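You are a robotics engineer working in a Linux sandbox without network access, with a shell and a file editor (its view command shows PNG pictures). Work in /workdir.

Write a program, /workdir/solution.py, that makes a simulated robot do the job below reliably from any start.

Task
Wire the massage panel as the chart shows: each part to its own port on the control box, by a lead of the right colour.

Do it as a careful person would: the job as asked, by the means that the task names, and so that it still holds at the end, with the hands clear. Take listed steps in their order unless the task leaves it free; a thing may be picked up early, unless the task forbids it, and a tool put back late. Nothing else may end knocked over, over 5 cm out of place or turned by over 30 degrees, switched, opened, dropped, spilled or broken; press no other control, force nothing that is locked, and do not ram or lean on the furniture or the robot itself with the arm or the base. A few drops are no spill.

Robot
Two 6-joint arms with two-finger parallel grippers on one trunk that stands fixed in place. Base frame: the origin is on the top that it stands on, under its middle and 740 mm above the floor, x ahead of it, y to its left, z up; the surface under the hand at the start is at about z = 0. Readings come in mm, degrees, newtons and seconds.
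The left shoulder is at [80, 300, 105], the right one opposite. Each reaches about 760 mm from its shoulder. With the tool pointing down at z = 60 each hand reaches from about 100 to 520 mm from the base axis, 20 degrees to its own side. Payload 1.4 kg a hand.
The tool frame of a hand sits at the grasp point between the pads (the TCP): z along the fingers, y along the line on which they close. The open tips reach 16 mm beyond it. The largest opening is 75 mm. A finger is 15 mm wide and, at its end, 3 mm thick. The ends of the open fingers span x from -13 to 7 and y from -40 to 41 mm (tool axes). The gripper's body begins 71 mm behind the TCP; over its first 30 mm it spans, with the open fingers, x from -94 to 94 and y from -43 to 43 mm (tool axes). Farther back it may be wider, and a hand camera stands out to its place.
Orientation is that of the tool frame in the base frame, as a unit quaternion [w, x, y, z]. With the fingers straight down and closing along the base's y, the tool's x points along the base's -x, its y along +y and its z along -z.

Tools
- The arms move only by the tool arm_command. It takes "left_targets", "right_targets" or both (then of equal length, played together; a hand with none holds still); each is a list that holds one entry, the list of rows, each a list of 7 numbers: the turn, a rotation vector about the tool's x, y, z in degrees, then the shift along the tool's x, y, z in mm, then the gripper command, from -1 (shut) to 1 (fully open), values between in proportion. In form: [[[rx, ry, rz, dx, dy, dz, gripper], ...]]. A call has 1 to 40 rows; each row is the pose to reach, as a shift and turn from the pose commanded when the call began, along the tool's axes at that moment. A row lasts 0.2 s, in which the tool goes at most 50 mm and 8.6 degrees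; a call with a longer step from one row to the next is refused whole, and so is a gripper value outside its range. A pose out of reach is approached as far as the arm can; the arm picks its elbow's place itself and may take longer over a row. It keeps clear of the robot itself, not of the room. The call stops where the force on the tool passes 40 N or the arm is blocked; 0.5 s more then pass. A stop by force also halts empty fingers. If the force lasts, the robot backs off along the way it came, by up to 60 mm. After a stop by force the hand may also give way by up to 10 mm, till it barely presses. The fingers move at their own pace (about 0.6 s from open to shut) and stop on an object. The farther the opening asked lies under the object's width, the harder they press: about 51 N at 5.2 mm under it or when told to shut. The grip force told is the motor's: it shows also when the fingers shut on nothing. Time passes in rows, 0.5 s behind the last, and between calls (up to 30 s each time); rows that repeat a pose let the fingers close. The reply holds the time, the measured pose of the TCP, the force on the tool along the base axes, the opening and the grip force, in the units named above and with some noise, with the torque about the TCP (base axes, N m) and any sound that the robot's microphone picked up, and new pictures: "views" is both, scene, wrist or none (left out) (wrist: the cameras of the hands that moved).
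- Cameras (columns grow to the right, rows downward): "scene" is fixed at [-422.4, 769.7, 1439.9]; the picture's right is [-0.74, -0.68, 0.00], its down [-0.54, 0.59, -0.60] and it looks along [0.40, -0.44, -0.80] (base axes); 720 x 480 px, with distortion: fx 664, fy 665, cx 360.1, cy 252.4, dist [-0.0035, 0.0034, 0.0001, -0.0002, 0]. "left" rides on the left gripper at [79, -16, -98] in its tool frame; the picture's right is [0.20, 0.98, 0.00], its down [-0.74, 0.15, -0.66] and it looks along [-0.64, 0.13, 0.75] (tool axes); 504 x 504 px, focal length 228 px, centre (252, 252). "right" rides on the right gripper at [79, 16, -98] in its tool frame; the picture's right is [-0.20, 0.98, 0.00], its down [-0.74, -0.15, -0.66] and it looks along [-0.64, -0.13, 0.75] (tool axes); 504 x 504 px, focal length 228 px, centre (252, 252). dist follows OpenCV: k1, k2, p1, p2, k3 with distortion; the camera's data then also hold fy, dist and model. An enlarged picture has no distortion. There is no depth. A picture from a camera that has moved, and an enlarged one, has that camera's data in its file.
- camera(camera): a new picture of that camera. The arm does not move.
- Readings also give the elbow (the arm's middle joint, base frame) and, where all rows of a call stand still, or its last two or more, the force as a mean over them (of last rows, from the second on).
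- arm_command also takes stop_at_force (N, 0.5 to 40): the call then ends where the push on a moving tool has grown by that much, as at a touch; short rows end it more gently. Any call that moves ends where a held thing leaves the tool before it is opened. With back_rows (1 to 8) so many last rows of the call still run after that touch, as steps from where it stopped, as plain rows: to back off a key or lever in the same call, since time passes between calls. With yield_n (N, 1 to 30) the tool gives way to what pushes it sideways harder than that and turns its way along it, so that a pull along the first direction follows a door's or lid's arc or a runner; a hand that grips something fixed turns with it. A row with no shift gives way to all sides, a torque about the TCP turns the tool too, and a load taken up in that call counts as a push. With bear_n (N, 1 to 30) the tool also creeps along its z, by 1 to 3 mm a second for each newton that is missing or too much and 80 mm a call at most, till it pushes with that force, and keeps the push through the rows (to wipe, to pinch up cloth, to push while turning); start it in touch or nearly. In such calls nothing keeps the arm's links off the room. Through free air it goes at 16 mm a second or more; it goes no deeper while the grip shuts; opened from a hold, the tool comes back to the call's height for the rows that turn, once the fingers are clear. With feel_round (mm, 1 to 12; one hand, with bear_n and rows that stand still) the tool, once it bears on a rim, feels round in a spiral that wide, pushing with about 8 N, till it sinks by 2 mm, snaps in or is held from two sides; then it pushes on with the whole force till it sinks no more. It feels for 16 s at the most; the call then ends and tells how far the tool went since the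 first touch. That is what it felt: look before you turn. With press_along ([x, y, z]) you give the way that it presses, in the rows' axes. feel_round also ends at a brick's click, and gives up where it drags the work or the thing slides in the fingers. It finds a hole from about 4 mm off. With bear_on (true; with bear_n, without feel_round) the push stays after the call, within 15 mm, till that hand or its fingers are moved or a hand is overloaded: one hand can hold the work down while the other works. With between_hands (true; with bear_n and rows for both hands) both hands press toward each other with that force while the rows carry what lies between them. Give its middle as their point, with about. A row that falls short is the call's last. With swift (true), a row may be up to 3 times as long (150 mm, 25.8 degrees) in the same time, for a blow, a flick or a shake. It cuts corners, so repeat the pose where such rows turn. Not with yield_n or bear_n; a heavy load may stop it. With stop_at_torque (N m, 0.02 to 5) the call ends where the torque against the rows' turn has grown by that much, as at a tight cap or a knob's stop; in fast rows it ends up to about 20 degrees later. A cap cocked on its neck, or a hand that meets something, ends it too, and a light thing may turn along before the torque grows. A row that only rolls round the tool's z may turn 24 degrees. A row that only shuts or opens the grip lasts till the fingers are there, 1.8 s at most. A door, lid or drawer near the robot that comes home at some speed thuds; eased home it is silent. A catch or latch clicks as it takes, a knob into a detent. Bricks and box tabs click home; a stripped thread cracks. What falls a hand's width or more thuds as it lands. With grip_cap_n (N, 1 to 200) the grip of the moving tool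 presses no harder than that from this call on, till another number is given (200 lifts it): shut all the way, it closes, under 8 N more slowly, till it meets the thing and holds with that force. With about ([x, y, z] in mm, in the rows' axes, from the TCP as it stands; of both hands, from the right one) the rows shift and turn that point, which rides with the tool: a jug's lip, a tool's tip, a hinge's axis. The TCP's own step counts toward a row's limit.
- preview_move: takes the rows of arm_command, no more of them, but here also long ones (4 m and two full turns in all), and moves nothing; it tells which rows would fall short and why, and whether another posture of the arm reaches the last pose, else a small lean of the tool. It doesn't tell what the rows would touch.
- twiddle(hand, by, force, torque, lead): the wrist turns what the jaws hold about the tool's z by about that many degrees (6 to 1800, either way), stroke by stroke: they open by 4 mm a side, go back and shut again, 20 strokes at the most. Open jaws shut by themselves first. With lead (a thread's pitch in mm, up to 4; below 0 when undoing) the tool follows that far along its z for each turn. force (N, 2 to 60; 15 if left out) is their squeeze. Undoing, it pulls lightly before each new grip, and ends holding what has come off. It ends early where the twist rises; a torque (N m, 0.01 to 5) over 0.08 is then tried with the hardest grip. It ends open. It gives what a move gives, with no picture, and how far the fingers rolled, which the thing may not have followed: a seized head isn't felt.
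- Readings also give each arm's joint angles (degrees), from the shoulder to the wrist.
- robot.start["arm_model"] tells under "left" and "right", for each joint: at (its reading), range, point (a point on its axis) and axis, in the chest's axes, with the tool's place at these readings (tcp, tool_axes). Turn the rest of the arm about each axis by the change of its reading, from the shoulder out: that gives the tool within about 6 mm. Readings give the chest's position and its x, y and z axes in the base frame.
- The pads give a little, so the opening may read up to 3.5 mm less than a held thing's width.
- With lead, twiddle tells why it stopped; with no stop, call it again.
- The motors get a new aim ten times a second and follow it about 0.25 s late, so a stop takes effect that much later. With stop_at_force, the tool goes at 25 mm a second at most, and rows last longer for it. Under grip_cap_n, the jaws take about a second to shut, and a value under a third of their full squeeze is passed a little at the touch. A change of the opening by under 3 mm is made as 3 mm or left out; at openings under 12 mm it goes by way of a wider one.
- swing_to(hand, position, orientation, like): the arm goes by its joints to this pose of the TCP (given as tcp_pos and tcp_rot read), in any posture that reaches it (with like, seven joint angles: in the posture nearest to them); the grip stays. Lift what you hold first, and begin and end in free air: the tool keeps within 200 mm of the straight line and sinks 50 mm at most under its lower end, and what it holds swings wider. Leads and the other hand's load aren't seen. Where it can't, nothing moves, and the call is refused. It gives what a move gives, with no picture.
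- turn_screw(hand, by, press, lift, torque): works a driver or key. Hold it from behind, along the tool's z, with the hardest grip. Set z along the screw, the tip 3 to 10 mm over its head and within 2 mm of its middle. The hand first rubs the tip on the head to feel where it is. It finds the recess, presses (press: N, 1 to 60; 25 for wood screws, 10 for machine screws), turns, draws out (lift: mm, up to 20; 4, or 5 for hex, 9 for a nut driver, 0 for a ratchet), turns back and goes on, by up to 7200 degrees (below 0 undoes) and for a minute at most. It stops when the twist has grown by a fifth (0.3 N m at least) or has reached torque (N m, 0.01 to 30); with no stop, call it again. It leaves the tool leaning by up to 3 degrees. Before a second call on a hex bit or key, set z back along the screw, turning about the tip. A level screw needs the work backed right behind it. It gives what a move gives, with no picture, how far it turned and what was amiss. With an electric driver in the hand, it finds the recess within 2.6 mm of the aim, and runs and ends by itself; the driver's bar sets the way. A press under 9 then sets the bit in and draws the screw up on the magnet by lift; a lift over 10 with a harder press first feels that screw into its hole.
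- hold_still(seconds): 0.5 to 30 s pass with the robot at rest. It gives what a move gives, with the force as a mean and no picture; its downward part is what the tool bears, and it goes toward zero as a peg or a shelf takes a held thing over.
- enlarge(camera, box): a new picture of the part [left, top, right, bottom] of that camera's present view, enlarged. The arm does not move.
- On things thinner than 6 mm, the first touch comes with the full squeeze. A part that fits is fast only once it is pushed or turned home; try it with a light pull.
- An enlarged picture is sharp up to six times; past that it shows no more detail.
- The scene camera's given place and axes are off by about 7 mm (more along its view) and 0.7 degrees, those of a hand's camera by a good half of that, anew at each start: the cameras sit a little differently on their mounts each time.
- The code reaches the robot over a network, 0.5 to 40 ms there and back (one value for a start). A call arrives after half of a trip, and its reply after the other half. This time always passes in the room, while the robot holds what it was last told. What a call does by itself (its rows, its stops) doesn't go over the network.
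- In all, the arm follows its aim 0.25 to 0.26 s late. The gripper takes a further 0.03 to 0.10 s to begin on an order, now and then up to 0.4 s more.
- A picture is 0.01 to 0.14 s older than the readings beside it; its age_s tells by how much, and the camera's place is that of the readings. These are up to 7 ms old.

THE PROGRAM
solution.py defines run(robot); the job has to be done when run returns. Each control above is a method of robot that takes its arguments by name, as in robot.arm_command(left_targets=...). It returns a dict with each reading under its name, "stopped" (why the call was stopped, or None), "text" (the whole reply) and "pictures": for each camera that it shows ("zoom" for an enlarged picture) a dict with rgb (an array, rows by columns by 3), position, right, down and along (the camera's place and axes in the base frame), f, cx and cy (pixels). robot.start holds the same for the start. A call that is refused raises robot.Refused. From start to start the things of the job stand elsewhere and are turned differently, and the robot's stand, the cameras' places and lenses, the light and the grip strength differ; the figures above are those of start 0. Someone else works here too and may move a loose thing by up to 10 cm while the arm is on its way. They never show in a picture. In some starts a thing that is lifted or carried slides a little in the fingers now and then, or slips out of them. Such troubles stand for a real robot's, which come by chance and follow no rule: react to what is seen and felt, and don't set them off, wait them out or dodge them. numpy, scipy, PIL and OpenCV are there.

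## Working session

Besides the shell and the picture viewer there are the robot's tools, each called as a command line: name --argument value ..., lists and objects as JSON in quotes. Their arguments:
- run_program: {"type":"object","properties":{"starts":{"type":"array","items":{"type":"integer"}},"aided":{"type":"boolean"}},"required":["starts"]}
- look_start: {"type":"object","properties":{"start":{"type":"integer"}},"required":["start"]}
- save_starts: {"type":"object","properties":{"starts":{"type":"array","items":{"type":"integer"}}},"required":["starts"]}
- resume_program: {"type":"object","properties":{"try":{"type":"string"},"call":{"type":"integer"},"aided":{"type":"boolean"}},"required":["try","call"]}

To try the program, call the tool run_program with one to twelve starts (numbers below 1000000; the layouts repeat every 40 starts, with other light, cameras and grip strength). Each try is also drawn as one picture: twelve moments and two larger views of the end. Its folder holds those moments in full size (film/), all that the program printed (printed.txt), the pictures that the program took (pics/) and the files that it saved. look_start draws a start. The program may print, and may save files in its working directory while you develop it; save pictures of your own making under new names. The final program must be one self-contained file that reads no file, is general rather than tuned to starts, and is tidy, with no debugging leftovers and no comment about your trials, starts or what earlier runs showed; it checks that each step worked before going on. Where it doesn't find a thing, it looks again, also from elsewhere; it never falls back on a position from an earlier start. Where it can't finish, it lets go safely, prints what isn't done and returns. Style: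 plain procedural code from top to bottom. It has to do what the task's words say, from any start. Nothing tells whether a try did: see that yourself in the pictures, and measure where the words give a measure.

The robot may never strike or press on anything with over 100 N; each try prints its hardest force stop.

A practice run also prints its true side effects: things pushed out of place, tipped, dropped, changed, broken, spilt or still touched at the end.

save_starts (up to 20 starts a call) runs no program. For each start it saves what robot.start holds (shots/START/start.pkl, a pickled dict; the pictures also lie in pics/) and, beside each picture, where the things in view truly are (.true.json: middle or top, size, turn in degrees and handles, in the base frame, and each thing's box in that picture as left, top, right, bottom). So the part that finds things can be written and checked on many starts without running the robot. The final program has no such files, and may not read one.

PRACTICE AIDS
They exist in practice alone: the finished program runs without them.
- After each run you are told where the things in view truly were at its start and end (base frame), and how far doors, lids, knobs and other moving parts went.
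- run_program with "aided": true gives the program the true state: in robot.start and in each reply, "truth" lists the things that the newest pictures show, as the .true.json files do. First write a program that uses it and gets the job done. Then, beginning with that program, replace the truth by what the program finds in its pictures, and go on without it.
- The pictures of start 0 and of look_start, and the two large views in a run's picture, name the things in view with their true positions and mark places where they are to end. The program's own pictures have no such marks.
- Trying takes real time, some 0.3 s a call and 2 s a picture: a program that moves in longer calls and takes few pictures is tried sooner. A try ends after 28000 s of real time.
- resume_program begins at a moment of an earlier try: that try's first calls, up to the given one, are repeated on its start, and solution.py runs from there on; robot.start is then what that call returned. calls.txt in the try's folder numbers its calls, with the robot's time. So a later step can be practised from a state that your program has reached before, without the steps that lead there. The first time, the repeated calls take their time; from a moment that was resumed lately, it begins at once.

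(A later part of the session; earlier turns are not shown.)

View /workdir/pics/m.png

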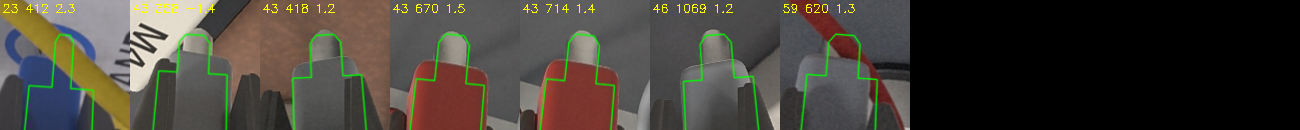

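```bash
cd /workdir/src; ls; wc -l p*.py; cat mk; cat p1.py
```

```text
c.py
crop.py
dbg.py
ev.py
final.py
hf.py
hf2.py
hop.py
lay.py
lay2.py
lay3.py
mk
mot.py
mot2.py
n.sh
off.py
p1.py
p2.py
p3.py
p4.py
pan.py
piv.py
pk.py
pk2.py
pk3.py
pp.py
prev.py
prev2.py
t.py
tq.py
tr.sh
v.py
w.py
x1.py
x2.py
z.py
  372 p1.py
  313 p2.py
  296 p3.py
  594 p4.py
    8 pan.py
   15 piv.py
   13 pk.py
   14 pk2.py
   10 pk3.py
   10 pp.py
   11 prev.py
   14 prev2.py
 1670 total
#!/bin/bash
# mk [peek 0/1] [run call]
cd /workdir/src; cat p1.py p2.py p3.py p4.py dbg.py > ../solution.py
echo "PEEKING=${1:-0}" >> ../solution.py
if [ -n "$2" ]; then echo "RESUME=('$2',$3)"; else echo "RESUME=None"; fi >> ../solution.py
echo "LIMIT=${LIMIT:-4}" >> ../solution.py
python3 -m py_compile ../solution.py
echo "UNPLUG='${UNPLUG:-}'.split()" >> ../solution.py
"""Wire the massage panel: each part to its own port on the control box.

Lengths are in mm and angles in degrees. Once the panel has been found, places are given in
its frame: the origin on the table under its middle, x away from the robot, z up. The panel
stands loose; if it shifts, the frame goes with it, and `job.room` tells where the table then is.
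"""
import re
from types import SimpleNamespace

import cv2
import numpy as np
from scipy.optimize import least_squares
from scipy.spatial.transform import Rotation

# The panel and its chart: lead colour, port on the box, socket on the part.
WIRING = {
    "BATT": ("yellow", (-25, 36), (-101, -40)),
    "HAND": ("blue", (-25, 0), (-101, 40)),
    "M1": ("grey", (11, 48), (80, 145)),
    "M2": ("grey", (11, 16), (80, -145)),
    "M3": ("grey", (11, -16), (-80, 145)),
    "HEAT": ("red", (-25, -36), (95, 0)),
    "M4": ("grey", (11, -48), (-80, -145)),
}
# The side of the panel (left 1, right -1) on which the search for a lead begins.
USUAL_SIDE = {"red": 1, "blue": -1}
PANEL_TOP, SOCKET_TOP, MOTOR_RADIUS = 10.0, 36.0, 23.0
SOCKETS = np.array([(*xy, SOCKET_TOP) for _, *ends in WIRING.values() for xy in ends])
MOTORS = [np.array([x, y, SOCKET_TOP]) for x in (-80, 80) for y in (-145, 145)]
# Rounded blocks as seen from above: middle, half length and width without the rounding, radius, top.
BLOCKS = [((-6, 0), (86, 143), 40, PANEL_TOP), ((-8, 0), (44, 66), 0, SOCKET_TOP),
          *((middle, (20, 30), 0, SOCKET_TOP) for middle in ((89, 0), (-105, 40), (-105, -40))),
          *((motor[:2], (0, 0), MOTOR_RADIUS, SOCKET_TOP) for motor in MOTORS)]
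CHART_FOOT, CHART_HALF_WIDTH = 150.0, 225.0

# The arms: link lengths, joint ranges, and the hand's shape in tool axes.
UPPER_ARM, FOREARM, ELBOW_BEND, WRIST_LINK = 264.0, 252.3, 13.77, 74.0
WRIST_TO_TCP = np.array([44.0, 0.0, 166.4])
# The elbow is kept well bent, as a stretched arm tells forces badly.
JOINT_LOW = np.array([-145, -88, 39, -88, -88, -118])
JOINT_HIGH = np.array([145, 118, 175, 88, 88, 118])
PAD = np.array([-2.5, 0.0, 10.5])
HAND_SHAPE = np.array([(x, side * y, z) for side in (-1, 1) for x, y, z in (
    (7, 20, -10), (-26, 20, -4), (-45, 25, -25), (-70, 30, -38), (-97, 35, -48), (7, 35, -50),
    (-94, 43, -71), (-30, 43, -71), (30, 43, -71), (86, 28, -97), (99, 28, -113),
    (86, 0, -97), (-97, 0, -60), (-85, 35, -190), (10, 35, -190))])
# Likely size of an arm's errors: joint zeros, place of its base, turn and shift of its camera.
ERROR_SPREAD = np.array([2, .4, .6, 3, 3, 3, 15, 15, 6, .4, .4, .4, 4, 4, 4])
# Heights of the pads: over the seated plugs, over the wired leads, with a whole lead hanging,
# and with that lead over the wired ones.
LOW_HEIGHT, SAFE_HEIGHT, CARRY_HEIGHT, CROSSING_HEIGHT = 108.0, 210.0, 300.0, 400.0
OPEN_GAP, NARROW_GAP = 28.0, 19.0
UP = np.array([0.0, 0.0, 1.0])


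# ---------------------------------------------------------------- geometry

def unit(v):
    return np.asarray(v, float) / np.linalg.norm(v)


def wrap(angle):
    return (angle + 180) % 360 - 180


def heading(azimuth):
    return np.array([np.cos(np.radians(azimuth)), np.sin(np.radians(azimuth)), 0.0])


def azimuth_of(v):
    return np.degrees(np.arctan2(v[1], v[0]))


def span(a, b):
    """Distance between two places as seen from above."""
    return np.hypot(a[0] - b[0], a[1] - b[1])


def at_height(point, z):
    return np.array([point[0], point[1], z], float)


def turn(axis, angle):
    """Rotation about the x (0), y (1) or z (2) axis."""
    i, j = (axis + 1) % 3, (axis + 2) % 3
    R = np.eye(3)
    R[i, i] = R[j, j] = np.cos(np.radians(angle))
    R[j, i] = np.sin(np.radians(angle))
    R[i, j] = -R[j, i]
    return R


def from_rotvec(v):
    return cv2.Rodrigues(np.radians(np.asarray(v, float)))[0]


def to_rotvec(R):
    return Rotation.from_matrix(R).as_rotvec(degrees=True)


def pose(R, p):
    T = np.eye(4)
    T[:3, :3], T[:3, 3] = R, p
    return T


def invert(T):
    return pose(T[:3, :3].T, -T[:3, :3].T @ T[:3, 3])


def apply(T, points):
    return np.asarray(points, float) @ T[:3, :3].T + T[:3, 3]


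def hand_pose(point, azimuth, tilt, held=PAD):
    """Tool pose that has the tool's point `held` at `point`.

    The fingers point down, the camera stands toward `azimuth`, and `tilt` lowers the camera.
    """
    R = turn(2, azimuth) @ turn(1, tilt) @ turn(0, 180)
    return pose(R, np.asarray(point, float) - R @ held)


def ground(points, border=0.0):
    """Height of the panel and its parts under the points, each part widened by `border`."""
    height = np.zeros(points.shape[:-1])
    for middle, half, radius, top in BLOCKS:
        outside = np.linalg.norm((abs(points[..., :2] - middle) - half).clip(0), axis=-1)
        height = np.where(outside <= radius + border, top, height)
    return height


def to_chart(job, points):
    """How far the points lie before or beside the chart, which leans back from its foot."""
    x, y, z = apply(invert(job.room), points).T
    return np.maximum(CHART_FOOT + .15 * z - x, abs(y) - CHART_HALF_WIDTH)


def clearance(job, T):
    """Room between the hand, fingertips apart, and the panel, the seated plugs and the chart."""
    points = apply(T, HAND_SHAPE)
    height = ground(points, 6)
    for socket in job.seated:
        over_plug = np.linalg.norm(points[:, :2] - socket, axis=1) < 18
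        height[over_plug & (HAND_SHAPE[:, 2] < -20)] = SOCKET_TOP + 28
    return min((points[:, 2] - height).min(), to_chart(job, points).min())


# ---------------------------------------------------------------- kinematics

def forward(q, side):
    swivel = turn(2, q[0])
    last = swivel @ turn(1, q[1] + q[2] + q[3])
    wrist = ([60, 300 * side, 105] + 20 * swivel[:, 0]
             + UPPER_ARM * swivel @ turn(1, q[1])[:, 2]
             + FOREARM * swivel @ turn(1, q[1] + q[2] - ELBOW_BEND)[:, 2]
             + WRIST_LINK * last[:, 2])
    R = last @ turn(0, -q[4]) @ turn(2, q[5])
    return pose(R, wrist + R @ WRIST_TO_TCP)


def inverse(T, side):
    """Joint angles for a tool pose; out of reach, the elbow comes out beyond its range."""
    wrist = T[:3, 3] - T[:3, :3] @ WRIST_TO_TCP - [60, 300 * side, 105]
    swivel = azimuth_of(wrist)
    R = turn(2, -swivel) @ T[:3, :3]
    pitch = np.degrees(np.arctan2(R[0, 2], R[2, 2])) % 360
    yaw = np.degrees(np.arcsin(np.clip(R[1, 2], -1, 1)))
    roll = azimuth_of((turn(0, yaw) @ turn(1, -pitch) @ R)[:, 0])
    out = np.hypot(*wrist[:2]) - 20 - WRIST_LINK * np.sin(np.radians(pitch))
    up = wrist[2] - WRIST_LINK * np.cos(np.radians(pitch))
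    cosine = (out ** 2 + up ** 2 - UPPER_ARM ** 2 - FOREARM ** 2) / (2 * UPPER_ARM * FOREARM)
    bend = np.arccos(np.clip(cosine, -1, 1))
    shoulder = np.degrees(np.arctan2(out, up) - np.arctan2(
        FOREARM * np.sin(bend), UPPER_ARM + FOREARM * np.cos(bend)))
    elbow = np.degrees(bend) + ELBOW_BEND
    return np.array([swivel, shoulder, elbow, pitch - shoulder - elbow, yaw, roll])


def read_joints(reply, name, side):
    a = reply[name + "_joint angles"]
    return np.array([-side * a[0], a[1], a[3], a[4], side * (a[5] - 90), -side * a[6]])


def true_pose(arm, joints, error):
    """Where the tool really is at these joint readings."""
    T = forward(joints + error[:6], arm.side)
    T[:3, 3] += error[6:9]
    return T


def joints_for(arm, T):
    """The joint readings at which the tool really is at T."""
    return inverse(pose(T[:3, :3], T[:3, 3] - arm.error[6:9]), arm.side) - arm.error[:6]


def reach(arm, T):
    """How many degrees the tightest joint has to spare at T."""
    q = joints_for(arm, T)
    return min((q - JOINT_LOW).min(), (JOINT_HIGH - q).min())


def within_range(q):
    """The nearest joint angles that the arm may take; where it can't stretch so far, the hand keeps its turn."""
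    bend = max(JOINT_LOW[2] - q[2], 0)
    return (q + bend * np.array([0, -.5, 1, -.5, 0, 0])).clip(JOINT_LOW, JOINT_HIGH)


def clear_of_shoulder(arm, T):
    """True if neither the camera nor the gripper comes too near the arm's own shoulder."""
    q = joints_for(arm, T)
    camera, pads = apply(forward(q, arm.side), [(87, -21 * arm.side, -80), PAD]) - [60, 300 * arm.side, 105]
    return np.linalg.norm(camera) > 82 and np.hypot(*pads[:2]) > 118 + .25 * abs(q[5])


def base_of(arm):
    return np.array([60, 300 * arm.side, 0]) + arm.error[6:9]


def faces_panel(arm):
    """True if the arm stands right in front of the panel, with no room to pass between them."""
    return abs(base_of(arm)[1]) < 200


def tool_now(arm):
    return true_pose(arm, read_joints(arm.reply, arm.name, arm.side), arm.error)


def eased_pose(arm, point, azimuth, tilt):
    """Like hand_pose, but leaned outward and turned back as far as the wrist needs."""
    outward = unit((point - base_of(arm)) * [1, 1, 0])
    lean = 0.0
    for _ in range(60):
        R = from_rotvec(lean * np.cross(outward, UP)) @ hand_pose(point, azimuth, tilt)[:3, :3]
        T = pose(R, point - R @ PAD)
        q = joints_for(arm, T)
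        if q[3] > JOINT_HIGH[3] - 1 or q[2] < JOINT_LOW[2] + 3:
            lean += 1.5
        elif abs(q[5]) > JOINT_HIGH[5] - 1:
            azimuth -= 1.5 * np.sign(wrap(azimuth - azimuth_of(-outward)))
        else:
            break
    return T


# ---------------------------------------------------------------- moving

def new_arm(robot, name):
    side = 1 if name == "left" else -1
    tool = forward(read_joints(robot.start, name, side), side)
    lens = robot.start["pictures"][name]
    return SimpleNamespace(robot=robot, name=name, side=side, reply=robot.start, aim=tool, grip=1.0,
                           lens=lens, mount=invert(tool) @ camera_pose(lens), error=np.zeros(15),
                           usual=np.zeros(15), views=[], fingertips=[], table=None, held=None,
                           clicked=False)


def reading(arm, what):
    return arm.reply[arm.name + "_" + what]


def forget_aim(arm):
    """Go on from where the tool has got to, instead of from where it was sent."""
    arm.aim = forward(read_joints(arm.reply, arm.name, arm.side), arm.side)


def send_rows(arm, rows, **options):
    rows = [[float(v) for v in row] + [arm.grip] for row in rows]
    arm.reply = arm.robot.arm_command(**{arm.name + "_targets": [rows]}, **options)
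    arm.clicked |= bool(re.search(r"heard:.*snap", arm.reply["text"]))


def move(arm, *poses, step=30.0, **options):
    """Take the tool through the poses, by at most `step` a row, or as near to each as it gets."""
    start, path = arm.aim, []
    for index, T in enumerate(poses):
        goal = forward(within_range(joints_for(arm, T)), arm.side)
        change = invert(start) @ goal
        spin, shift = to_rotvec(change[:3, :3]), change[:3, 3]
        count = int(max(np.linalg.norm(shift) / step, np.linalg.norm(spin) / 8)) + 1
        path += [(index, start @ pose(from_rotvec(spin * k / count), shift * k / count))
                 for k in range(1, count + 1)]
        start = goal
    for first in range(0, len(path), 20):
        changes = [invert(arm.aim) @ T for _, T in path[first:first + 20]]
        send_rows(arm, [[*to_rotvec(D[:3, :3]), *D[:3, 3]] for D in changes], **options)
        arm.aim = arm.aim @ changes[-1]
        if arm.reply["stopped"]:
            forget_aim(arm)
            raise RuntimeError(arm.reply["stopped"])
        short_row = re.search(r"out of reach\D*(\d+)", arm.reply["text"])
        if short_row:
            forget_aim(arm)
            missed = path[first + int(short_row[1]) - 1][0]
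            return move(arm, *poses[missed + 1:], step=step, **options)


def settle(arm, T, tolerance=1.0, step=15.0):
    """Bring the tool to T where little holds it back, making up for the give of the joints."""
    for _ in range(3):
        forget_aim(arm)
        move(arm, T, step=step)
        if np.linalg.norm(tool_now(arm)[:3, 3] - T[:3, 3]) < tolerance:
            break


def set_gap(arm, gap):
    arm.grip = 2 * gap / 75 - 1
    send_rows(arm, [[0] * 6] * 2, grip_cap_n=200)


def squeeze(arm, force=200):
    arm.grip = -1.0
    send_rows(arm, [[0] * 6] * 3, grip_cap_n=force)


def stance(arm):
    """Where the pads are now, with the hand's azimuth and tilt."""
    T = tool_now(arm)
    azimuth = azimuth_of(np.cross(UP, T[:3, 1]))
    return apply(T, PAD), azimuth, -np.degrees(np.arcsin(T[2, 0]))


def twist(arm, point, azimuth):
    """How far the hand is turned from the middle of the wrist's range."""
    return wrap(azimuth - azimuth_of(base_of(arm) - point))


def between(arm, start, goal, share):
    """A stance on the way from one to another, turning the way that the wrist allows."""
    point = start[0] + share * (goal[0] - start[0])
    turned = (1 - share) * twist(arm, *start[:2]) + share * twist(arm, *goal[:2])
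    return point, azimuth_of(base_of(arm) - point) + turned, start[2] + share * (goal[2] - start[2])


def glide(arm, *stances, step=35.0):
    """Move through (point, azimuth, tilt) stances in straight lines."""
    forget_aim(arm)
    here, poses = stance(arm), []
    for goal in stances:
        turned = max(abs(twist(arm, *goal[:2]) - twist(arm, *here[:2])), abs(goal[2] - here[2]))
        count = int(max(np.linalg.norm(goal[0] - here[0]) / (.9 * step), turned / 6)) + 1
        poses += [eased_pose(arm, *between(arm, here, goal, k / count)) for k in range(1, count + 1)]
        here = goal
    move(arm, *poses, step=step)


def rise(arm, height, step):
    point, azimuth, tilt = stance(arm)
    glide(arm, (point + height * UP, azimuth, tilt), step=step)


def travel(arm, goal, height=SAFE_HEIGHT, step=35.0):
    """Go up, across and down to a stance."""
    glide(arm, *[(at_height(point, max(point[2], height)), azimuth, tilt)
                 for point, azimuth, tilt in (stance(arm), goal)], goal, step=step)


def park(arm):
    outward = 30 * arm.side + arm.error[0]
    point = base_of(arm) + 270 * heading(outward) + 230 * UP
    if np.linalg.norm(stance(arm)[0] - point) > 30:
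        travel(arm, (point, 180 + outward, 15))


def take_turn(job, arm):
    """Get the other arm out of the way."""
    if job.busy is not arm:
        park(job.busy)
        job.busy = arm
```

```bash
cd /workdir/src; cat p2.py
```

```text
# ---------------------------------------------------------------- pictures

def camera_pose(data):
    u, _, v = np.linalg.svd(np.stack([data["right"], data["down"], data["along"]], axis=1))
    return pose(u @ v, data["position"])


def true_mount(arm, error):
    return pose(from_rotvec(error[9:12]) @ arm.mount[:3, :3], arm.mount[:3, 3] + error[12:15])


def take_picture(arm, around=None, zoom=1.0):
    """A picture of the hand's camera, enlarged around a point if one is given."""
    if around is None:
        data = arm.robot.camera(camera=arm.name)["pictures"][arm.name]
    else:
        size = arm.lens["rgb"].shape[0]
        x, y, z = apply(invert(tool_now(arm) @ true_mount(arm, arm.error)), around)
        middle = np.array([arm.lens["cx"], arm.lens["cy"]]) + arm.lens["f"] * np.array([x, y]) / z
        width = int(size / zoom)
        left, top = (int(v) for v in np.clip(middle - width / 2, 0, size - width))
        box = [left, top, left + width, top + width]
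        data = arm.robot.enlarge(camera=arm.name, box=box)["pictures"]["zoom"]
    joints = inverse(camera_pose(data) @ invert(arm.mount), arm.side)
    tool = true_pose(arm, joints, arm.error)
    return SimpleNamespace(rgb=np.asarray(data["rgb"], np.float32), f=data["f"], joints=joints,
                           centre=np.array([data["cx"], data["cy"]]) - .5, tool=tool,
                           camera=tool @ true_mount(arm, arm.error))


def project(picture, points, camera=None):
    p = apply(invert(picture.camera if camera is None else camera), points)
    return picture.centre + picture.f * p[..., :2] / np.maximum(p[..., 2:], 1e-3)


def on_level(picture, pixels, z):
    """The places at height z that the pixels show."""
    xy = (np.asarray(pixels, float) - picture.centre) / picture.f
    rays = np.concatenate([xy, np.ones_like(xy[..., :1])], axis=-1) @ picture.camera[:3, :3].T
    eye = picture.camera[:3, 3]
    return eye + rays * (z - eye[2]) / np.minimum(rays[..., 2:], -1e-3)


def sample(picture, image, points):
    pixels = project(picture, points).astype(np.float32).clip(-9, 9999)
    return cv2.remap(image, pixels, None, cv2.INTER_LINEAR, borderMode=cv2.BORDER_REPLICATE)


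def top_view(picture, corner, size, grain):
    """The picture as seen from above on the level of `corner`; rows run along x."""
    x, y = np.mgrid[0:size[0]:grain, 0:size[1]:grain]
    pixels = project(picture, np.stack([x, y, 0 * x], axis=-1) + corner).astype(np.float32)
    return cv2.remap(picture.rgb, pixels.clip(-9, 9999), None, cv2.INTER_CUBIC)


def features(picture, blur):
    """Per pixel, the log of the brightness, of red over blue, and of green over the other two."""
    smooth = cv2.GaussianBlur(picture.rgb, (0, 0), blur)
    red, green, blue = np.log(smooth + 8).transpose(2, 0, 1)
    return np.dstack([np.log(smooth.max(axis=2) + 8), red - blue, green - (red + blue) / 2])


def climb(score, start, spread, rounds=12, tries=250):
    """The best parameters near `start`, by sampling ever closer around the best ones."""
    noise = np.random.default_rng(0).standard_normal((rounds, tries, len(start)))
    middle, shape = np.array(start, float), np.diag(np.array(spread, float))
    for draws in noise:
        guesses = middle + draws @ shape.T
        best = guesses[np.argsort(-score(guesses))[:tries // 8]]
        away = best - middle
        shape = np.linalg.cholesky(.8 * away.T @ away / len(best) + .2 * shape @ shape.T)
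        middle = best.mean(axis=0)
    return middle, score(middle[None])[0]


def stance_for(place, azimuth, tilt, held):
    """The stance that has the tool's point `held` at `place`."""
    return apply(hand_pose(place, azimuth, tilt, held), PAD), azimuth, tilt


def viewing(arm, target, distance, azimuth, tilt, past=(40, 0, 25)):
    """The stance in which the camera sees the target beyond the tool's point `past`."""
    eye = arm.mount[:3, 3]
    return stance_for(target, azimuth, tilt, eye + distance * unit(past - eye))


# ---------------------------------------------------------------- panel and calibration

def find_holes(picture, middle, size):
    """Places of the empty sockets around `middle`: dark holes in a ring on white."""
    grain, half = .5, 21
    corner = at_height(np.asarray(middle[:2]) - np.asarray(size) / 2, SOCKET_TOP)
    view = top_view(picture, corner, size, grain)
    offsets = np.mgrid[-half:half + 1, -half:half + 1]
    out = np.hypot(*offsets) * grain
    pattern = (1 - (out < 2.6) - .5 * (abs(out - 7.5) < 1)).astype(np.float32)
    match = cv2.matchTemplate(view.min(axis=2), cv2.GaussianBlur(pattern, (0, 0), 1.5),
                              cv2.TM_CCOEFF_NORMED)
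    bright, holes = view.max(axis=2), []
    for peak in np.argwhere((match == cv2.dilate(match, np.ones((15, 15)))) & (match > .6)):
        centre = peak + float(half)
        for _ in range(4):
            patch = cv2.getRectSubPix(bright, out.shape, (centre[1], centre[0]))
            white = np.median(patch[abs(out - 5.1) < .6])
            weight = np.clip(.8 * white - patch, 0, None) * (out < 4.6)
            centre += (offsets * weight).sum(axis=(1, 2)) / (weight.sum() + 1e-6)
        if patch[half, half] < .75 * white and np.percentile(patch[abs(out - 4.8) < .4], 8) > .7 * white:
            holes.append(corner + [*(centre * grain), 0])
    return np.array(holes).reshape(-1, 3)


def find_ring(picture, socket):
    """Where the picture shows a socket, by the ring around it, which may be partly hidden."""
    image = np.log(cv2.GaussianBlur(picture.rgb.min(axis=2), (0, 0), 1.5) + 8)
    spokes = np.array([heading(azimuth) for azimuth in range(0, 360, 6)])
    centre = socket
    for width, grain in ((9, .4), (.6, .1)):
        centres = centre + np.pad(np.mgrid[-width:width:grain, -width:width:grain].reshape(2, -1).T,
                                  ((0, 0), (0, 1)))
        inner, first, second, outer = (sample(picture, image, centres[:, None] + radius * spokes)
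                                       for radius in (6.25, 7.1, 8.3, 9.15))
        edges = np.minimum(inner - first, outer - second).clip(0)
        scores = (edges / (edges + .2)).mean(axis=1)
        centre = centres[scores.argmax()]
    note('   ring',centre-socket,scores.max())
    return centre if scores.max() > .15 else socket


def find_motor(picture, motor):
    """Where the picture shows a motor, by the rim of its white top on the side away from the camera."""
    image = np.log(cv2.GaussianBlur(picture.rgb.min(axis=2), (0, 0), 1.5) + 8)
    away = azimuth_of(motor - picture.camera[:3, 3])
    spokes = np.array([heading(away + swing) for swing in range(-90, 91, 6)])
    centre = motor
    for width, grain in ((24, 1), (1.5, .25)):
        centres = centre + np.pad(np.mgrid[-width:width:grain, -width:width:grain].reshape(2, -1).T,
                                  ((0, 0), (0, 1)))
        inner, outer = (sample(picture, image, centres[:, None] + (MOTOR_RADIUS + out) * spokes)
                        for out in (-1.2, 1.2))
        scores = np.tanh(2 * (inner - outer)).mean(axis=1)
        centre = centres[scores.argmax()]
    note('   rim',centre-motor,scores.max())
    return centre if scores.max() > .3 else motor


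def white_rims():
    """Points around the panel's white blocks and their outward normals, as complex numbers."""
    rims = []
    for middle, half, radius, _ in BLOCKS[1:]:
        for way in np.exp(1j * np.radians(np.arange(5, 360, 10))):
            if radius:
                rims.append((complex(*middle) + radius * way, way))
            else:
                across, along = abs(way.real), abs(way.imag)
                normal = np.sign(way.real) if across > along else 1j * np.sign(way.imag)
                rims.append((complex(*middle) + complex(half[0] * way.real, half[1] * way.imag)
                             / max(across, along), normal))
    return np.array(rims).T


def find_panel_shift(picture):
    """How far the panel has been shifted and turned, by the outlines of its white blocks, and the fit."""
    rims, normals = white_rims()
    eye = complex(*picture.camera[:2, 3])

    def score(x, image, slack):
        turned = np.exp(1j * np.radians(x[:, 2:]))
        points, outward = x[:, :1] + 1j * x[:, 1:2] + turned * rims, turned * normals
        z = np.where(((eye - points) / outward).real > 0, PANEL_TOP + 2, SOCKET_TOP)
        inner, outer = (sample(picture, image, np.stack([p.real, p.imag, z], axis=-1))
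                        for p in (points - slack * outward, points + slack * outward))
        return np.tanh(2 * (inner - outer)).mean(axis=1)

    coarse, fine = (np.log(cv2.GaussianBlur(picture.rgb.min(axis=2), (0, 0), blur) + 8) for blur in (2.5, .7))
    guesses = np.mgrid[-112:113:8., -112:113:8., -42:43:6.].reshape(3, -1).T
    best = guesses[score(guesses, coarse, 8).argmax()]
    best, _ = climb(lambda x: score(x, coarse, 4), best, [5, 5, 3], 8)
    return climb(lambda x: score(x, fine, 1.5), best, [2, 2, 1], 8)


def camera_from_sockets(picture, holes):
    """The camera's pose in the panel's frame and the number of sockets that agree on it."""
    if len(holes) < 5:
        return None, 0
    seen, known = holes[:, 0] + 1j * holes[:, 1], SOCKETS[:, 0] + 1j * SOCKETS[:, 1]
    a, b, c, d = np.indices((len(seen), len(seen), len(known), len(known))).reshape(4, -1)
    with np.errstate(all="ignore"):
        scale = (seen[a] - seen[b]) / (known[c] - known[d])
    fits = (a < b) & (abs(scale - 1) < .25) & (abs(known[c] - known[d]) > 50)
    placed = seen[a[fits], None] + scale[fits, None] * (known - known[c[fits], None])
    misses = abs(placed[:, :, None] - seen)
    pixels, best = project(picture, holes), (None, 0)
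    for guess in np.argsort(-np.exp(-(misses.min(axis=2) / 5) ** 2).sum(axis=1))[:4]:
        used, partner = misses[guess].min(axis=1) < 6, misses[guess].argmin(axis=1)
        start = picture.camera[:3, 3] + (SOCKETS - holes[partner])[used].mean(axis=0)
        x = np.zeros(6)

        def camera(x):
            return pose(from_rotvec(x[:3]) @ picture.camera[:3, :3], start + x[3:])

        def residual(x):
            off = project(picture, SOCKETS[used], camera(x)) - pixels[partner[used]]
            return np.r_[off.ravel() / .2, x[:3] / 3, x[3:] / 15]

        for limit in (6, 3, 1):
            if used.sum() >= 4:
                x = least_squares(residual, x, loss="soft_l1").x
                off = np.linalg.norm(project(picture, SOCKETS, camera(x))[:, None] - pixels, axis=2)
                used, partner = off.min(axis=1) < limit, off.argmin(axis=1)
        if used.sum() > best[1]:
            best = camera(x), used.sum()
    return best


def fit_errors(arm):
    """Fit the arm's errors to all its views of the panel and of its own fingertips."""
    def residual(error):
        parts, mount = [(error - arm.usual) / ERROR_SPREAD], true_mount(arm, error)
        for joints, camera in arm.views:
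            off = invert(camera) @ true_pose(arm, joints, error) @ mount
            parts += [(apply(off, 170 * UP) - 170 * UP) / .6, to_rotvec(off[:3, :3]) / .25]
        for point, ray in arm.fingertips:
            p = apply(invert(mount), point)
            parts.append((p[:2] - ray * p[2]) / .15)
        return np.concatenate(parts)

    arm.error = least_squares(residual, arm.error, loss="soft_l1", x_scale=ERROR_SPREAD).x


def learn_from_panel(arm):
    picture = take_picture(arm)
    camera, count = camera_from_sockets(picture, find_holes(picture, (0, 0), (320, 420)))
    if count >= 7:
        arm.views.append((picture.joints, camera))
        fit_errors(arm)


def learn_from_fingertips(arm):
    """Find the fingertips in the picture, each opening serving as the other's background."""
    shots, found, offsets = [], [], []
    for gap in (50, 20):
        set_gap(arm, gap)
        picture = take_picture(arm, apply(tool_now(arm), PAD), 3)
        shots.append((reading(arm, "finger_gap"), picture,
                      cv2.GaussianBlur(picture.rgb.max(axis=2), (0, 0), 1)))
    for (gap, picture, image), (_, _, behind) in zip(shots, shots[::-1]):
        for side in (-1, 1):
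            tip = np.array([4.3, side * (gap / 2 + 1.6), 16])
            expected, below = project(picture, apply(picture.tool, [tip, tip - 10 * UP]))
            near = np.hypot(*(np.indices(image.shape)[::-1] - expected[:, None, None])) < 50
            changed = near & (image < .8 * behind)
            if changed.sum() < 150:
                return False
            finger = changed & (image < .5 * (behind + np.median(image[changed])))
            finger = cv2.morphologyEx(finger.astype(np.uint8), cv2.MORPH_OPEN, np.ones((3, 3)))
            _, labels, stats, _ = cv2.connectedComponentsWithStats(finger)
            if len(stats) < 2:
                return False
            pixels = np.argwhere(labels == 1 + stats[1:, 4].argmax())[:, ::-1]
            along = unit(expected - below)
            depth = pixels @ along
            end = pixels[depth > depth.max() - 4].mean(axis=0)
            end += along * (depth.max() - end @ along)
            found.append((tip, (end - picture.centre) / picture.f))
            offsets.append(end - expected)
    if np.ptp(offsets, axis=0).max() > 14:
        return False
    arm.fingertips = found
    arm.table = np.median(features(picture, 2)[:len(image) // 2], axis=(0, 1))
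    fit_errors(arm)
    return True


def find_panel(job):
    """Look over the table for the pattern of sockets, and make the panel's frame the world's."""
    for arm, x, y in ((arm, x, y) for x in (390, 300) for y in (80, 380) for arm in job.arms):
        take_turn(job, arm)
        target = np.array([x, y * arm.side, SOCKET_TOP])
        azimuth = azimuth_of(base_of(arm) - target)
        travel(arm, viewing(arm, target, 270, azimuth, 15))
        picture = take_picture(arm)
        camera, count = camera_from_sockets(picture, find_holes(picture, target, (500, 600)))
        if count >= 8:
            shift = -apply(picture.camera @ invert(camera), SOCKET_TOP * UP)[:2]
            for each in job.arms:
                each.usual[6:8] = each.error[6:8] = shift
            arm.views.append((picture.joints, camera))
            fit_errors(arm)
            return True
    return False


def calibrate(job, arm):
    """Learn an arm's errors by looking at the panel from several sides."""
    base = base_of(arm)
    if span(base, (0, 0)) > 600:
        return False
    take_turn(job, arm)
    target = 30 * unit(base) + SOCKET_TOP * UP
    for swing, tilt, distance in ((0, 10, 240), (-55, 30, 230), (-100, 10, 210), (-50, -5, 190),
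                                  (10, 30, 220), (55, 0, 200), (100, 20, 220)):
        azimuth = azimuth_of(base) + swing
        travel(arm, viewing(arm, target, distance, azimuth, tilt), 130)
        learn_from_panel(arm)
    for x, y in ((-150, 290), (-60, 290), (-210, 60), (-210, 200), (0, 330)):
        table = np.array([x, y * np.sign(base[1]), 0])
        azimuth = azimuth_of(base - table)
        travel(arm, viewing(arm, table, 260, azimuth, -10, PAD), 130)
        if learn_from_fingertips(arm):
            return len(arm.views) >= 3
    return False
```

```bash
cd /workdir/src; cat p3.py
```

```text
# ---------------------------------------------------------------- seeing plugs

# A plug's place is the middle of its body (24 mm long, 12 mm square); its axis points to the pin.
BODY_HALF, RELIEF_END = 12.0, -20.0
PINS = {"grey": (10, 2.75), "red": (10, 2.75), "yellow": (10, 2.75), "blue": (14, 1.75)}
# Body colours against the table's, as log ratios: red to blue, green to the other two.
TINTS = {"grey": (-.1, -.02), "red": (1.05, -.48), "yellow": (1.3, .48), "blue": (-1, -.08)}
GOOD_FIT = .55


def nose(colour):
    """From the middle of a plug's body to the end of its pin."""
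    return BODY_HALF + PINS[colour][0]


def plug_axis(azimuth, pitch):
    a, p = np.radians(azimuth), np.radians(pitch)
    return np.stack([np.cos(p) * np.cos(a), np.cos(p) * np.sin(a), -np.sin(p)], axis=-1)


def plug_outline(colour):
    """Points on a plug's outline. Each row: along the axis, across it, in depth, outward along
    the picture of the axis, whether it is on the body's side, the outward normal, and a weight,
    which is below zero where there must be no edge."""
    tip, pin = nose(colour), PINS[colour][1]
    rows = [(tip, u * pin, .6 * pin, 0, 0, 0, 1, 1.5) for u in (-.3, 0, .3)]
    rows += [(-10, u, -4, -2, 0, 0, -1, 1) for u in (-4, -2, 0, 2, 4)]
    rows += [(RELIEF_END, u, -2.3, 0, 0, 0, -1, 1) for u in (-1, 0, 1)]
    for side in (-1, 1):
        rows += [(s, 0, 0, 0, side, side, 0, 1) for s in np.linspace(-9, 9, 7)]
        rows += [(s, side * pin, 0, 0, 0, side, 0, 1) for s in np.linspace(15.5, tip - 2.5, 4)]
        rows += [(s, side * (5.25 + s / 7.3), 0, 0, 0, side, 0, .7) for s in (-15.5, -17, -18.5)]
        rows += [(s, side * 1.75, 0, 0, 0, side, 0, .5) for s in (-22, -25)]
        rows += [(10, side * u, 4, 2, 0, 0, 1, 1.5) for u in (3.6, 4.3)]
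        rows += [(10, 0, 4, k, side, side, 0, -1.5) for k in (4, 6)]
    return np.array(rows, float).T


def plug_scores(picture, image, colour, centres, axes, slack, rolls=0):
    """How well each guess at a plug fits the picture: edges along its outline, and its colours."""
    def normed(v):
        return v / (np.linalg.norm(v, axis=-1, keepdims=True) + 1e-9)

    def dot(a, b):
        return (a * b).sum(axis=-1, keepdims=True)

    def look(points):
        return sample(picture, image, points)

    def place(*terms):
        return sum(np.atleast_2d(amount)[..., None] * way[:, None] for amount, way in terms)

    sight = normed(centres - picture.camera[:3, 3])
    across = normed(np.cross(axes, sight))
    along = np.cross(sight, across)
    deep = np.cross(across, axes)
    deep *= np.where(dot(deep, along) < 0, -1, 1)
    skew = np.arccos(abs(dot(normed(np.cross(UP, axes)), across)).clip(0, 1)) + np.radians(rolls)
    half_width = 2 + 4 * (abs(np.cos(skew)) + abs(np.sin(skew)))
    s, u, t, k, on_side, out_u, out_k, weight = plug_outline(colour)
    from_behind = (dot(sight, axes) > 0) & (out_k < 0) & (abs(u) < 3)
    t = np.where(from_behind, np.where(s == RELIEF_END, 1.75, 3.4), t)
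    edge = centres[:, None] + place((s, axes), (u + on_side * half_width, across), (t, deep), (k, along))

    def contrast(step):
        return np.linalg.norm((look(edge + step) - look(edge - step)) * [1, 2.5, 2.5], axis=-1)

    sharp = (contrast(slack * place((out_u, across), (out_k, along)))
             - .6 * contrast(slack * place((out_k, across), (out_u, along)))).clip(0)
    sharp /= sharp + .2
    groups = (on_side < 0, on_side > 0, s >= 10, (s < 0) & (on_side == 0))
    weakest = np.min([sharp[:, group & (weight > 0)].mean(axis=1) for group in groups], axis=0)

    body = look(centres[:, None] + place((np.repeat([-8, -4, 0, 4, 8], 2), axes), ([-2.5, 2.5] * 5, across)))
    relief = look(centres[:, None] + place(([-16.5, -18], axes), ([-1, -1], deep)))
    tint = np.array(TINTS[colour])
    off_colour = np.linalg.norm(body[..., 1:] - tint, axis=-1) / (.07 + .45 * np.linalg.norm(tint))
    pin = look(centres[:, None] + place(([16, 17.5, 19], axes)))
    over_relief = [np.clip(part[..., 0].mean(axis=1) - relief[..., 0].mean(axis=1), -.6, .7)
                   for part in (body, pin)]
    return (.7 * sharp @ weight / weight.sum() + .4 * weakest + .15 * sum(over_relief)
            - .3 * (np.linalg.norm(pin[:, 1:, 1:], axis=-1) - .15).clip(0, .6).mean(axis=1)
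            - .25 * np.minimum(off_colour ** 2, 2).mean(axis=1) - .4 * body[..., 0].std(axis=1))


def resting_height(centres, azimuth, pitch, roll):
    """Height of the body's middle when a plug rests there with its pin pitched down."""
    p, r = np.radians(pitch), np.radians(roll)
    tips = centres + 20 * plug_axis(azimuth, pitch)
    return np.maximum(ground(centres) + 6 * (abs(np.cos(r)) + abs(np.sin(r))) * np.cos(p) + 9 * abs(np.sin(p)),
                      ground(tips) + 21 * np.sin(p) + 2.5 * np.cos(p))


def discord(earlier, centres, axes):
    """How badly guesses at a plug agree with an earlier sight of it, which tells little of depth."""
    ray, axis = unit(earlier.centre - earlier.eye), plug_axis(earlier.azimuth, earlier.pitch)
    off = centres - earlier.centre
    return (3 * np.log1p((np.cross(off, ray) ** 2).sum(axis=1) / 3.5 ** 2) + (off @ ray / 12) ** 2
            + (axes @ unit(np.cross(ray, axis)) / .06) ** 2 + ((axes - axis) ** 2).sum(axis=1) / .4 ** 2)


def fit_lying_plug(picture, image, colour, centre, azimuth, pitch, roll=0, earlier=None):
    """Refine a guess. A plug most likely rests on something, lies flat and isn't seen end on."""
    eye = picture.camera[:3, 3]
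    sight = (centre - eye) / (eye - centre)[2]

    def placed(x):
        return centre + x[:, :3] * [1, 1, 0] - x[:, 2:3] * sight, plug_axis(x[:, 3], x[:, 4])

    def score(x):
        centres, axes = placed(x)
        afloat = centres[:, 2] - resting_height(centres, x[:, 3], x[:, 4], roll)
        doubt = (np.log1p((afloat / 2) ** 2) + (np.minimum(afloat, 0) / 5) ** 2 + roll / 45
                 + 2 - 2 * np.exp(-(x[:, 4] / (8 + roll / 6)) ** 2) + 40 * (abs(axes @ unit(sight)) - .65).clip(0)
                 + (discord(earlier, centres, axes) if earlier else ((x[:, 4] - pitch) / 15) ** 2))
        return plug_scores(picture, image, colour, centres, axes, .9, roll) - .015 * doubt

    x, fit = climb(score, [0, 0, 0, azimuth, pitch], [1.2, 1.2, 5 if earlier else 2.4, 5, 6])
    return SimpleNamespace(colour=colour, centre=placed(x[None])[0][0], azimuth=x[3] % 360,
                           pitch=x[4], roll=roll, fit=fit, eye=eye)


def blurred_views(arm, picture, place):
    """The picture's features against the table's, for a coarse and for a fine fit at that place."""
    per_mm = picture.f / np.linalg.norm(picture.camera[:3, 3] - place)
    return [features(picture, max(mm * per_mm, .5)) - arm.table for mm in (1.2, .6)]


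def find_again(arm, picture, earlier):
    """The best fit of a plug close to where an earlier picture showed it, on a face or on an edge."""
    coarse, fine = blurred_views(arm, picture, earlier.centre)
    shifts = np.arange(-15, 16, 1.5)
    centres = earlier.centre + np.array([(x, y, 0) for x in shifts for y in shifts])
    plugs = []
    for pitch in (0, 12, 25, 40, 55):
        guesses = []
        for azimuth in earlier.azimuth + np.arange(-32, 33, 8):
            axes = np.tile(plug_axis(azimuth, pitch), (len(centres), 1))
            doubt = discord(earlier, earlier.centre[None], axes[:1])[0]
            scores = plug_scores(picture, coarse, earlier.colour, centres, axes, 1.6) - .005 * doubt
            guesses.append((scores.max(), centres[scores.argmax()], azimuth))
        _, centre, azimuth = max(guesses, key=lambda guess: guess[0])
        for roll in (0, 45):
            height = resting_height(centre[None], azimuth, pitch, roll)[0]
            guess = on_level(picture, project(picture, centre), height)
            plugs.append(fit_lying_plug(picture, fine, earlier.colour, guess, azimuth, pitch, roll, earlier))
    return max(plugs, key=lambda plug: plug.fit)


def behind_hand(arm, picture, points):
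    """Which of the points are hidden by the fingers or lie outside the picture."""
    hidden = np.zeros(picture.rgb.shape[:2], np.uint8)
    half = reading(arm, "finger_gap") / 2
    for side in (-1, 1):
        finger = [(x, side * (half + y), z) for x, y, z in (
            (7, 0, 16), (7, 3, 16), (-8, 0, 16), (-8, 3, 16), (7, 30, -45), (7, 0, -70),
            (7, 30, -70), (-97, 0, -48), (-97, 30, -48))]
        corners = project(picture, apply(picture.tool, finger)).astype(np.int32)
        cv2.fillConvexPoly(hidden, cv2.convexHull(corners), 1)
    pixels = project(picture, points).astype(np.float32).clip(-9, 9999).reshape(-1, 1, 2)
    return cv2.remap(hidden, pixels, None, cv2.INTER_NEAREST, borderValue=1).ravel() > 0


def find_plugs(job, arm, picture, colour, middle, radius, pitches):
    """The plugs of a colour that lie around `middle`, found from their black strain reliefs."""
    corner = at_height(np.asarray(middle[:2]) - radius, 15.0)
    view = np.log(top_view(picture, corner, (2 * radius, 2 * radius), 1).max(axis=2).clip(0) + 8)
    disc = cv2.getStructuringElement(cv2.MORPH_ELLIPSE, (13, 13))
    view = cv2.GaussianBlur(view, (0, 0), 1.3)
    spots = cv2.morphologyEx(view, cv2.MORPH_CLOSE, disc) - view
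    peaks = np.argwhere((spots == cv2.dilate(spots, np.ones((7, 7)))) & (spots > .2))
    places = corner + np.pad(peaks[np.argsort(-spots[tuple(peaks.T)])], ((0, 0), (0, 1)))
    places = places[to_chart(job, places) > 2]
    if not len(places):
        return []
    places = places[~behind_hand(arm, picture, places)][:80]

    coarse, fine = blurred_views(arm, picture, middle)
    azimuths, pitch, length = (a.ravel() for a in np.meshgrid(np.arange(0, 360, 7.5), pitches, [15.5, 18]))
    axes, guesses = plug_axis(azimuths, pitch), []
    for place in places:
        pixel = project(picture, place)
        floor = ground(on_level(picture, pixel, ground(place) + 8))
        centres = on_level(picture, pixel, floor + 6 + .55 * pitch[:, None]) + length[:, None] * axes
        scores = plug_scores(picture, coarse, colour, centres, axes, 1.6)
        best = scores.argmax()
        guesses.append((scores[best], centres[best], azimuths[best], pitch[best]))
    guesses = [guess for guess in sorted(guesses, key=lambda guess: -guess[0])[:8] if guess[0] > .25]
    plugs = sorted((fit_lying_plug(picture, fine, colour, *guess[1:]) for guess in guesses),
                   key=lambda plug: -plug.fit)
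    return [plug for i, plug in enumerate(plugs)
            if plug.fit > GOOD_FIT and not behind_hand(arm, picture, plug.centre)[0]
            and all(span(plug.centre, better.centre) > 14 for better in plugs[:i])]


def held_axis(angle):
    """A held plug's axis in tool axes; `angle` runs from the fingers toward the camera."""
    a = np.radians(angle)
    return np.stack([np.sin(a), 0 * a, np.cos(a)], axis=-1)


def held_plug(colour, angle, ahead, fit=0.0):
    """A plug in the fingers whose middle is `ahead` of the pads', with its tip in tool axes."""
    tip = PAD + (ahead + nose(colour)) * held_axis(angle) - .5 * held_axis(angle + 90)
    return SimpleNamespace(colour=colour, angle=angle, ahead=ahead, fit=fit, tip=tip)


def fit_held_plug(arm, picture, colour, angle, at_wall):
    """How the plug sits in the fingers, from the edges that run across it.

    Its angle is likely to be near the given one; at a wall, which hides the pin, it has to be.
    """
    eye = true_mount(arm, arm.error)[:3, 3]
    image = features(picture, .3 * picture.f / np.linalg.norm(PAD - eye)) - arm.table
    ahead, angles = (a.ravel() for a in np.meshgrid(np.arange(-8, 18, .2), np.arange(-10., 112)))
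    axes, near = held_axis(angles), held_axis(angles + 90)
    centres = PAD + ahead[:, None] * axes - .5 * near
    away = (((centres - eye) * axes).sum(axis=1) > 0)[:, None]
    onward = np.cross([0, 1, 0], unit(PAD - eye))

    def look(along, toward_eye, across, shift=0.0):
        points = centres + along * axes + toward_eye * near + shift * onward
        return sample(picture, image, apply(picture.tool, points[:, None] + np.outer(across, [0, 1, 0])))

    def step(along, toward_eye, across, shift=0.0):
        return look(along, toward_eye, across, shift + .5) - look(along, toward_eye, across, shift - .5)

    def edge(change):
        size = np.linalg.norm(change * [1, 2.5, 2.5], axis=-1)
        return (size / (size + .25)).mean(axis=1)

    def brighter(change):
        return (change[..., 0] / (abs(change[..., 0]) + .25)).mean(axis=1)

    radius, facing = PINS[colour][1], np.where(away, 1, -1)
    body = np.concatenate([look(s, 6, [-2, 2]) for s in (-9, -5, 0, 5, 9)], axis=1)
    relief = np.concatenate([look(s, 3, [0]) for s in (-15.5, -17, -18.5)], axis=1)
    tint = np.array(TINTS[colour])
    off_colour = np.linalg.norm(body[..., 1:] - tint, axis=-1) / (.12 + .6 * np.linalg.norm(tint))
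    tip = step(nose(colour) - .3, .5 * radius * facing, np.array([-.35, 0, .35]) * radius)
    fit = (.7 * edge(tip) * (not at_wall)
           + .5 * edge(step(10, 4 * facing, [-3.7, 3.7], 2))
           + .5 * edge(np.where(away[..., None], step(10, 4, [-2, 0, 2], 2), step(12, radius, [-1, 0, 1])))
           - .5 * edge(look(10, 4, [-2, 0, 2], 1) - look(7, 4, [-2, 0, 2], 1))
           + brighter(np.where(away[..., None], step(-12, 3.6, [-1, 0, 1]), step(-10, 4, [-1, 0, 1], -2)))
           - .6 * brighter(step(RELIEF_END + .3, np.where(away, 1.75, 2.5), [-.6, 0, .6]))
           + .5 * np.clip(np.median(body[..., 0], axis=1) - relief[..., 0].max(axis=1), -1, .7)
           - .5 * np.minimum(off_colour ** 2, 2).mean(axis=1))
    surprise = (angles - angle) ** 2
    best = np.argmax(fit - (surprise / 2500 if at_wall else np.minimum(surprise / 900, .15)))
    return held_plug(colour, angles[best], ahead[best], fit[best])


def find_pin_offset(arm, picture, held):
    """How far the held plug's pin stands to the side of the middle between the fingers."""
    image, radius = features(picture, 1), PINS[held.colour][1]
    offsets = np.arange(-4, 4.1, .1)
    pin = held.tip - np.outer(np.linspace(2.5, PINS[held.colour][0] - 3, 5), held_axis(held.angle))

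    def edge(across):
        inner, outer = (sample(picture, image, apply(picture.tool, pin + np.outer(offsets + y, [0, 1, 0])[:, None]))
                        for y in (across - .35, across + .35))
        size = np.linalg.norm(inner - outer, axis=-1)
        return (size / (size + .15)).mean(axis=1)

    left, right = edge(-radius), edge(radius)
    return offsets[np.argmax(left + right + np.minimum(left, right) - (offsets / 5) ** 2)]


def holding(arm):
    return 8.5 < reading(arm, "finger_gap") < 17


def see_held_plug(arm, angle, at_wall=False):
    if not holding(arm):
        raise RuntimeError("the plug is not in the fingers")
    picture = take_picture(arm, apply(tool_now(arm), PAD + 5 * held_axis(angle)), 3.6)
    return fit_held_plug(arm, picture, arm.held.colour, angle, at_wall)


def measure_plug(arm):
    """Measure how the plug sits in the fingers, lifting the hand where something hides it.

    An earlier measurement stands unless a good view tells otherwise.
    """
    likely, arm.held.fit = arm.held.angle, min(arm.held.fit, 1.75)
    for lift in (0, 15, 15):
        if lift:
            rise(arm, lift, 10)
        arm.held = max(arm.held, see_held_plug(arm, likely), key=lambda held: held.fit)
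        if arm.held.fit > 1.85:
            break
    if arm.held.fit < 1.4:
        raise RuntimeError("the plug is not to be seen in the fingers")
    if not (-2.5 < arm.held.ahead < 14 and arm.held.angle < 104):
        raise RuntimeError("the plug sits badly in the fingers")
```

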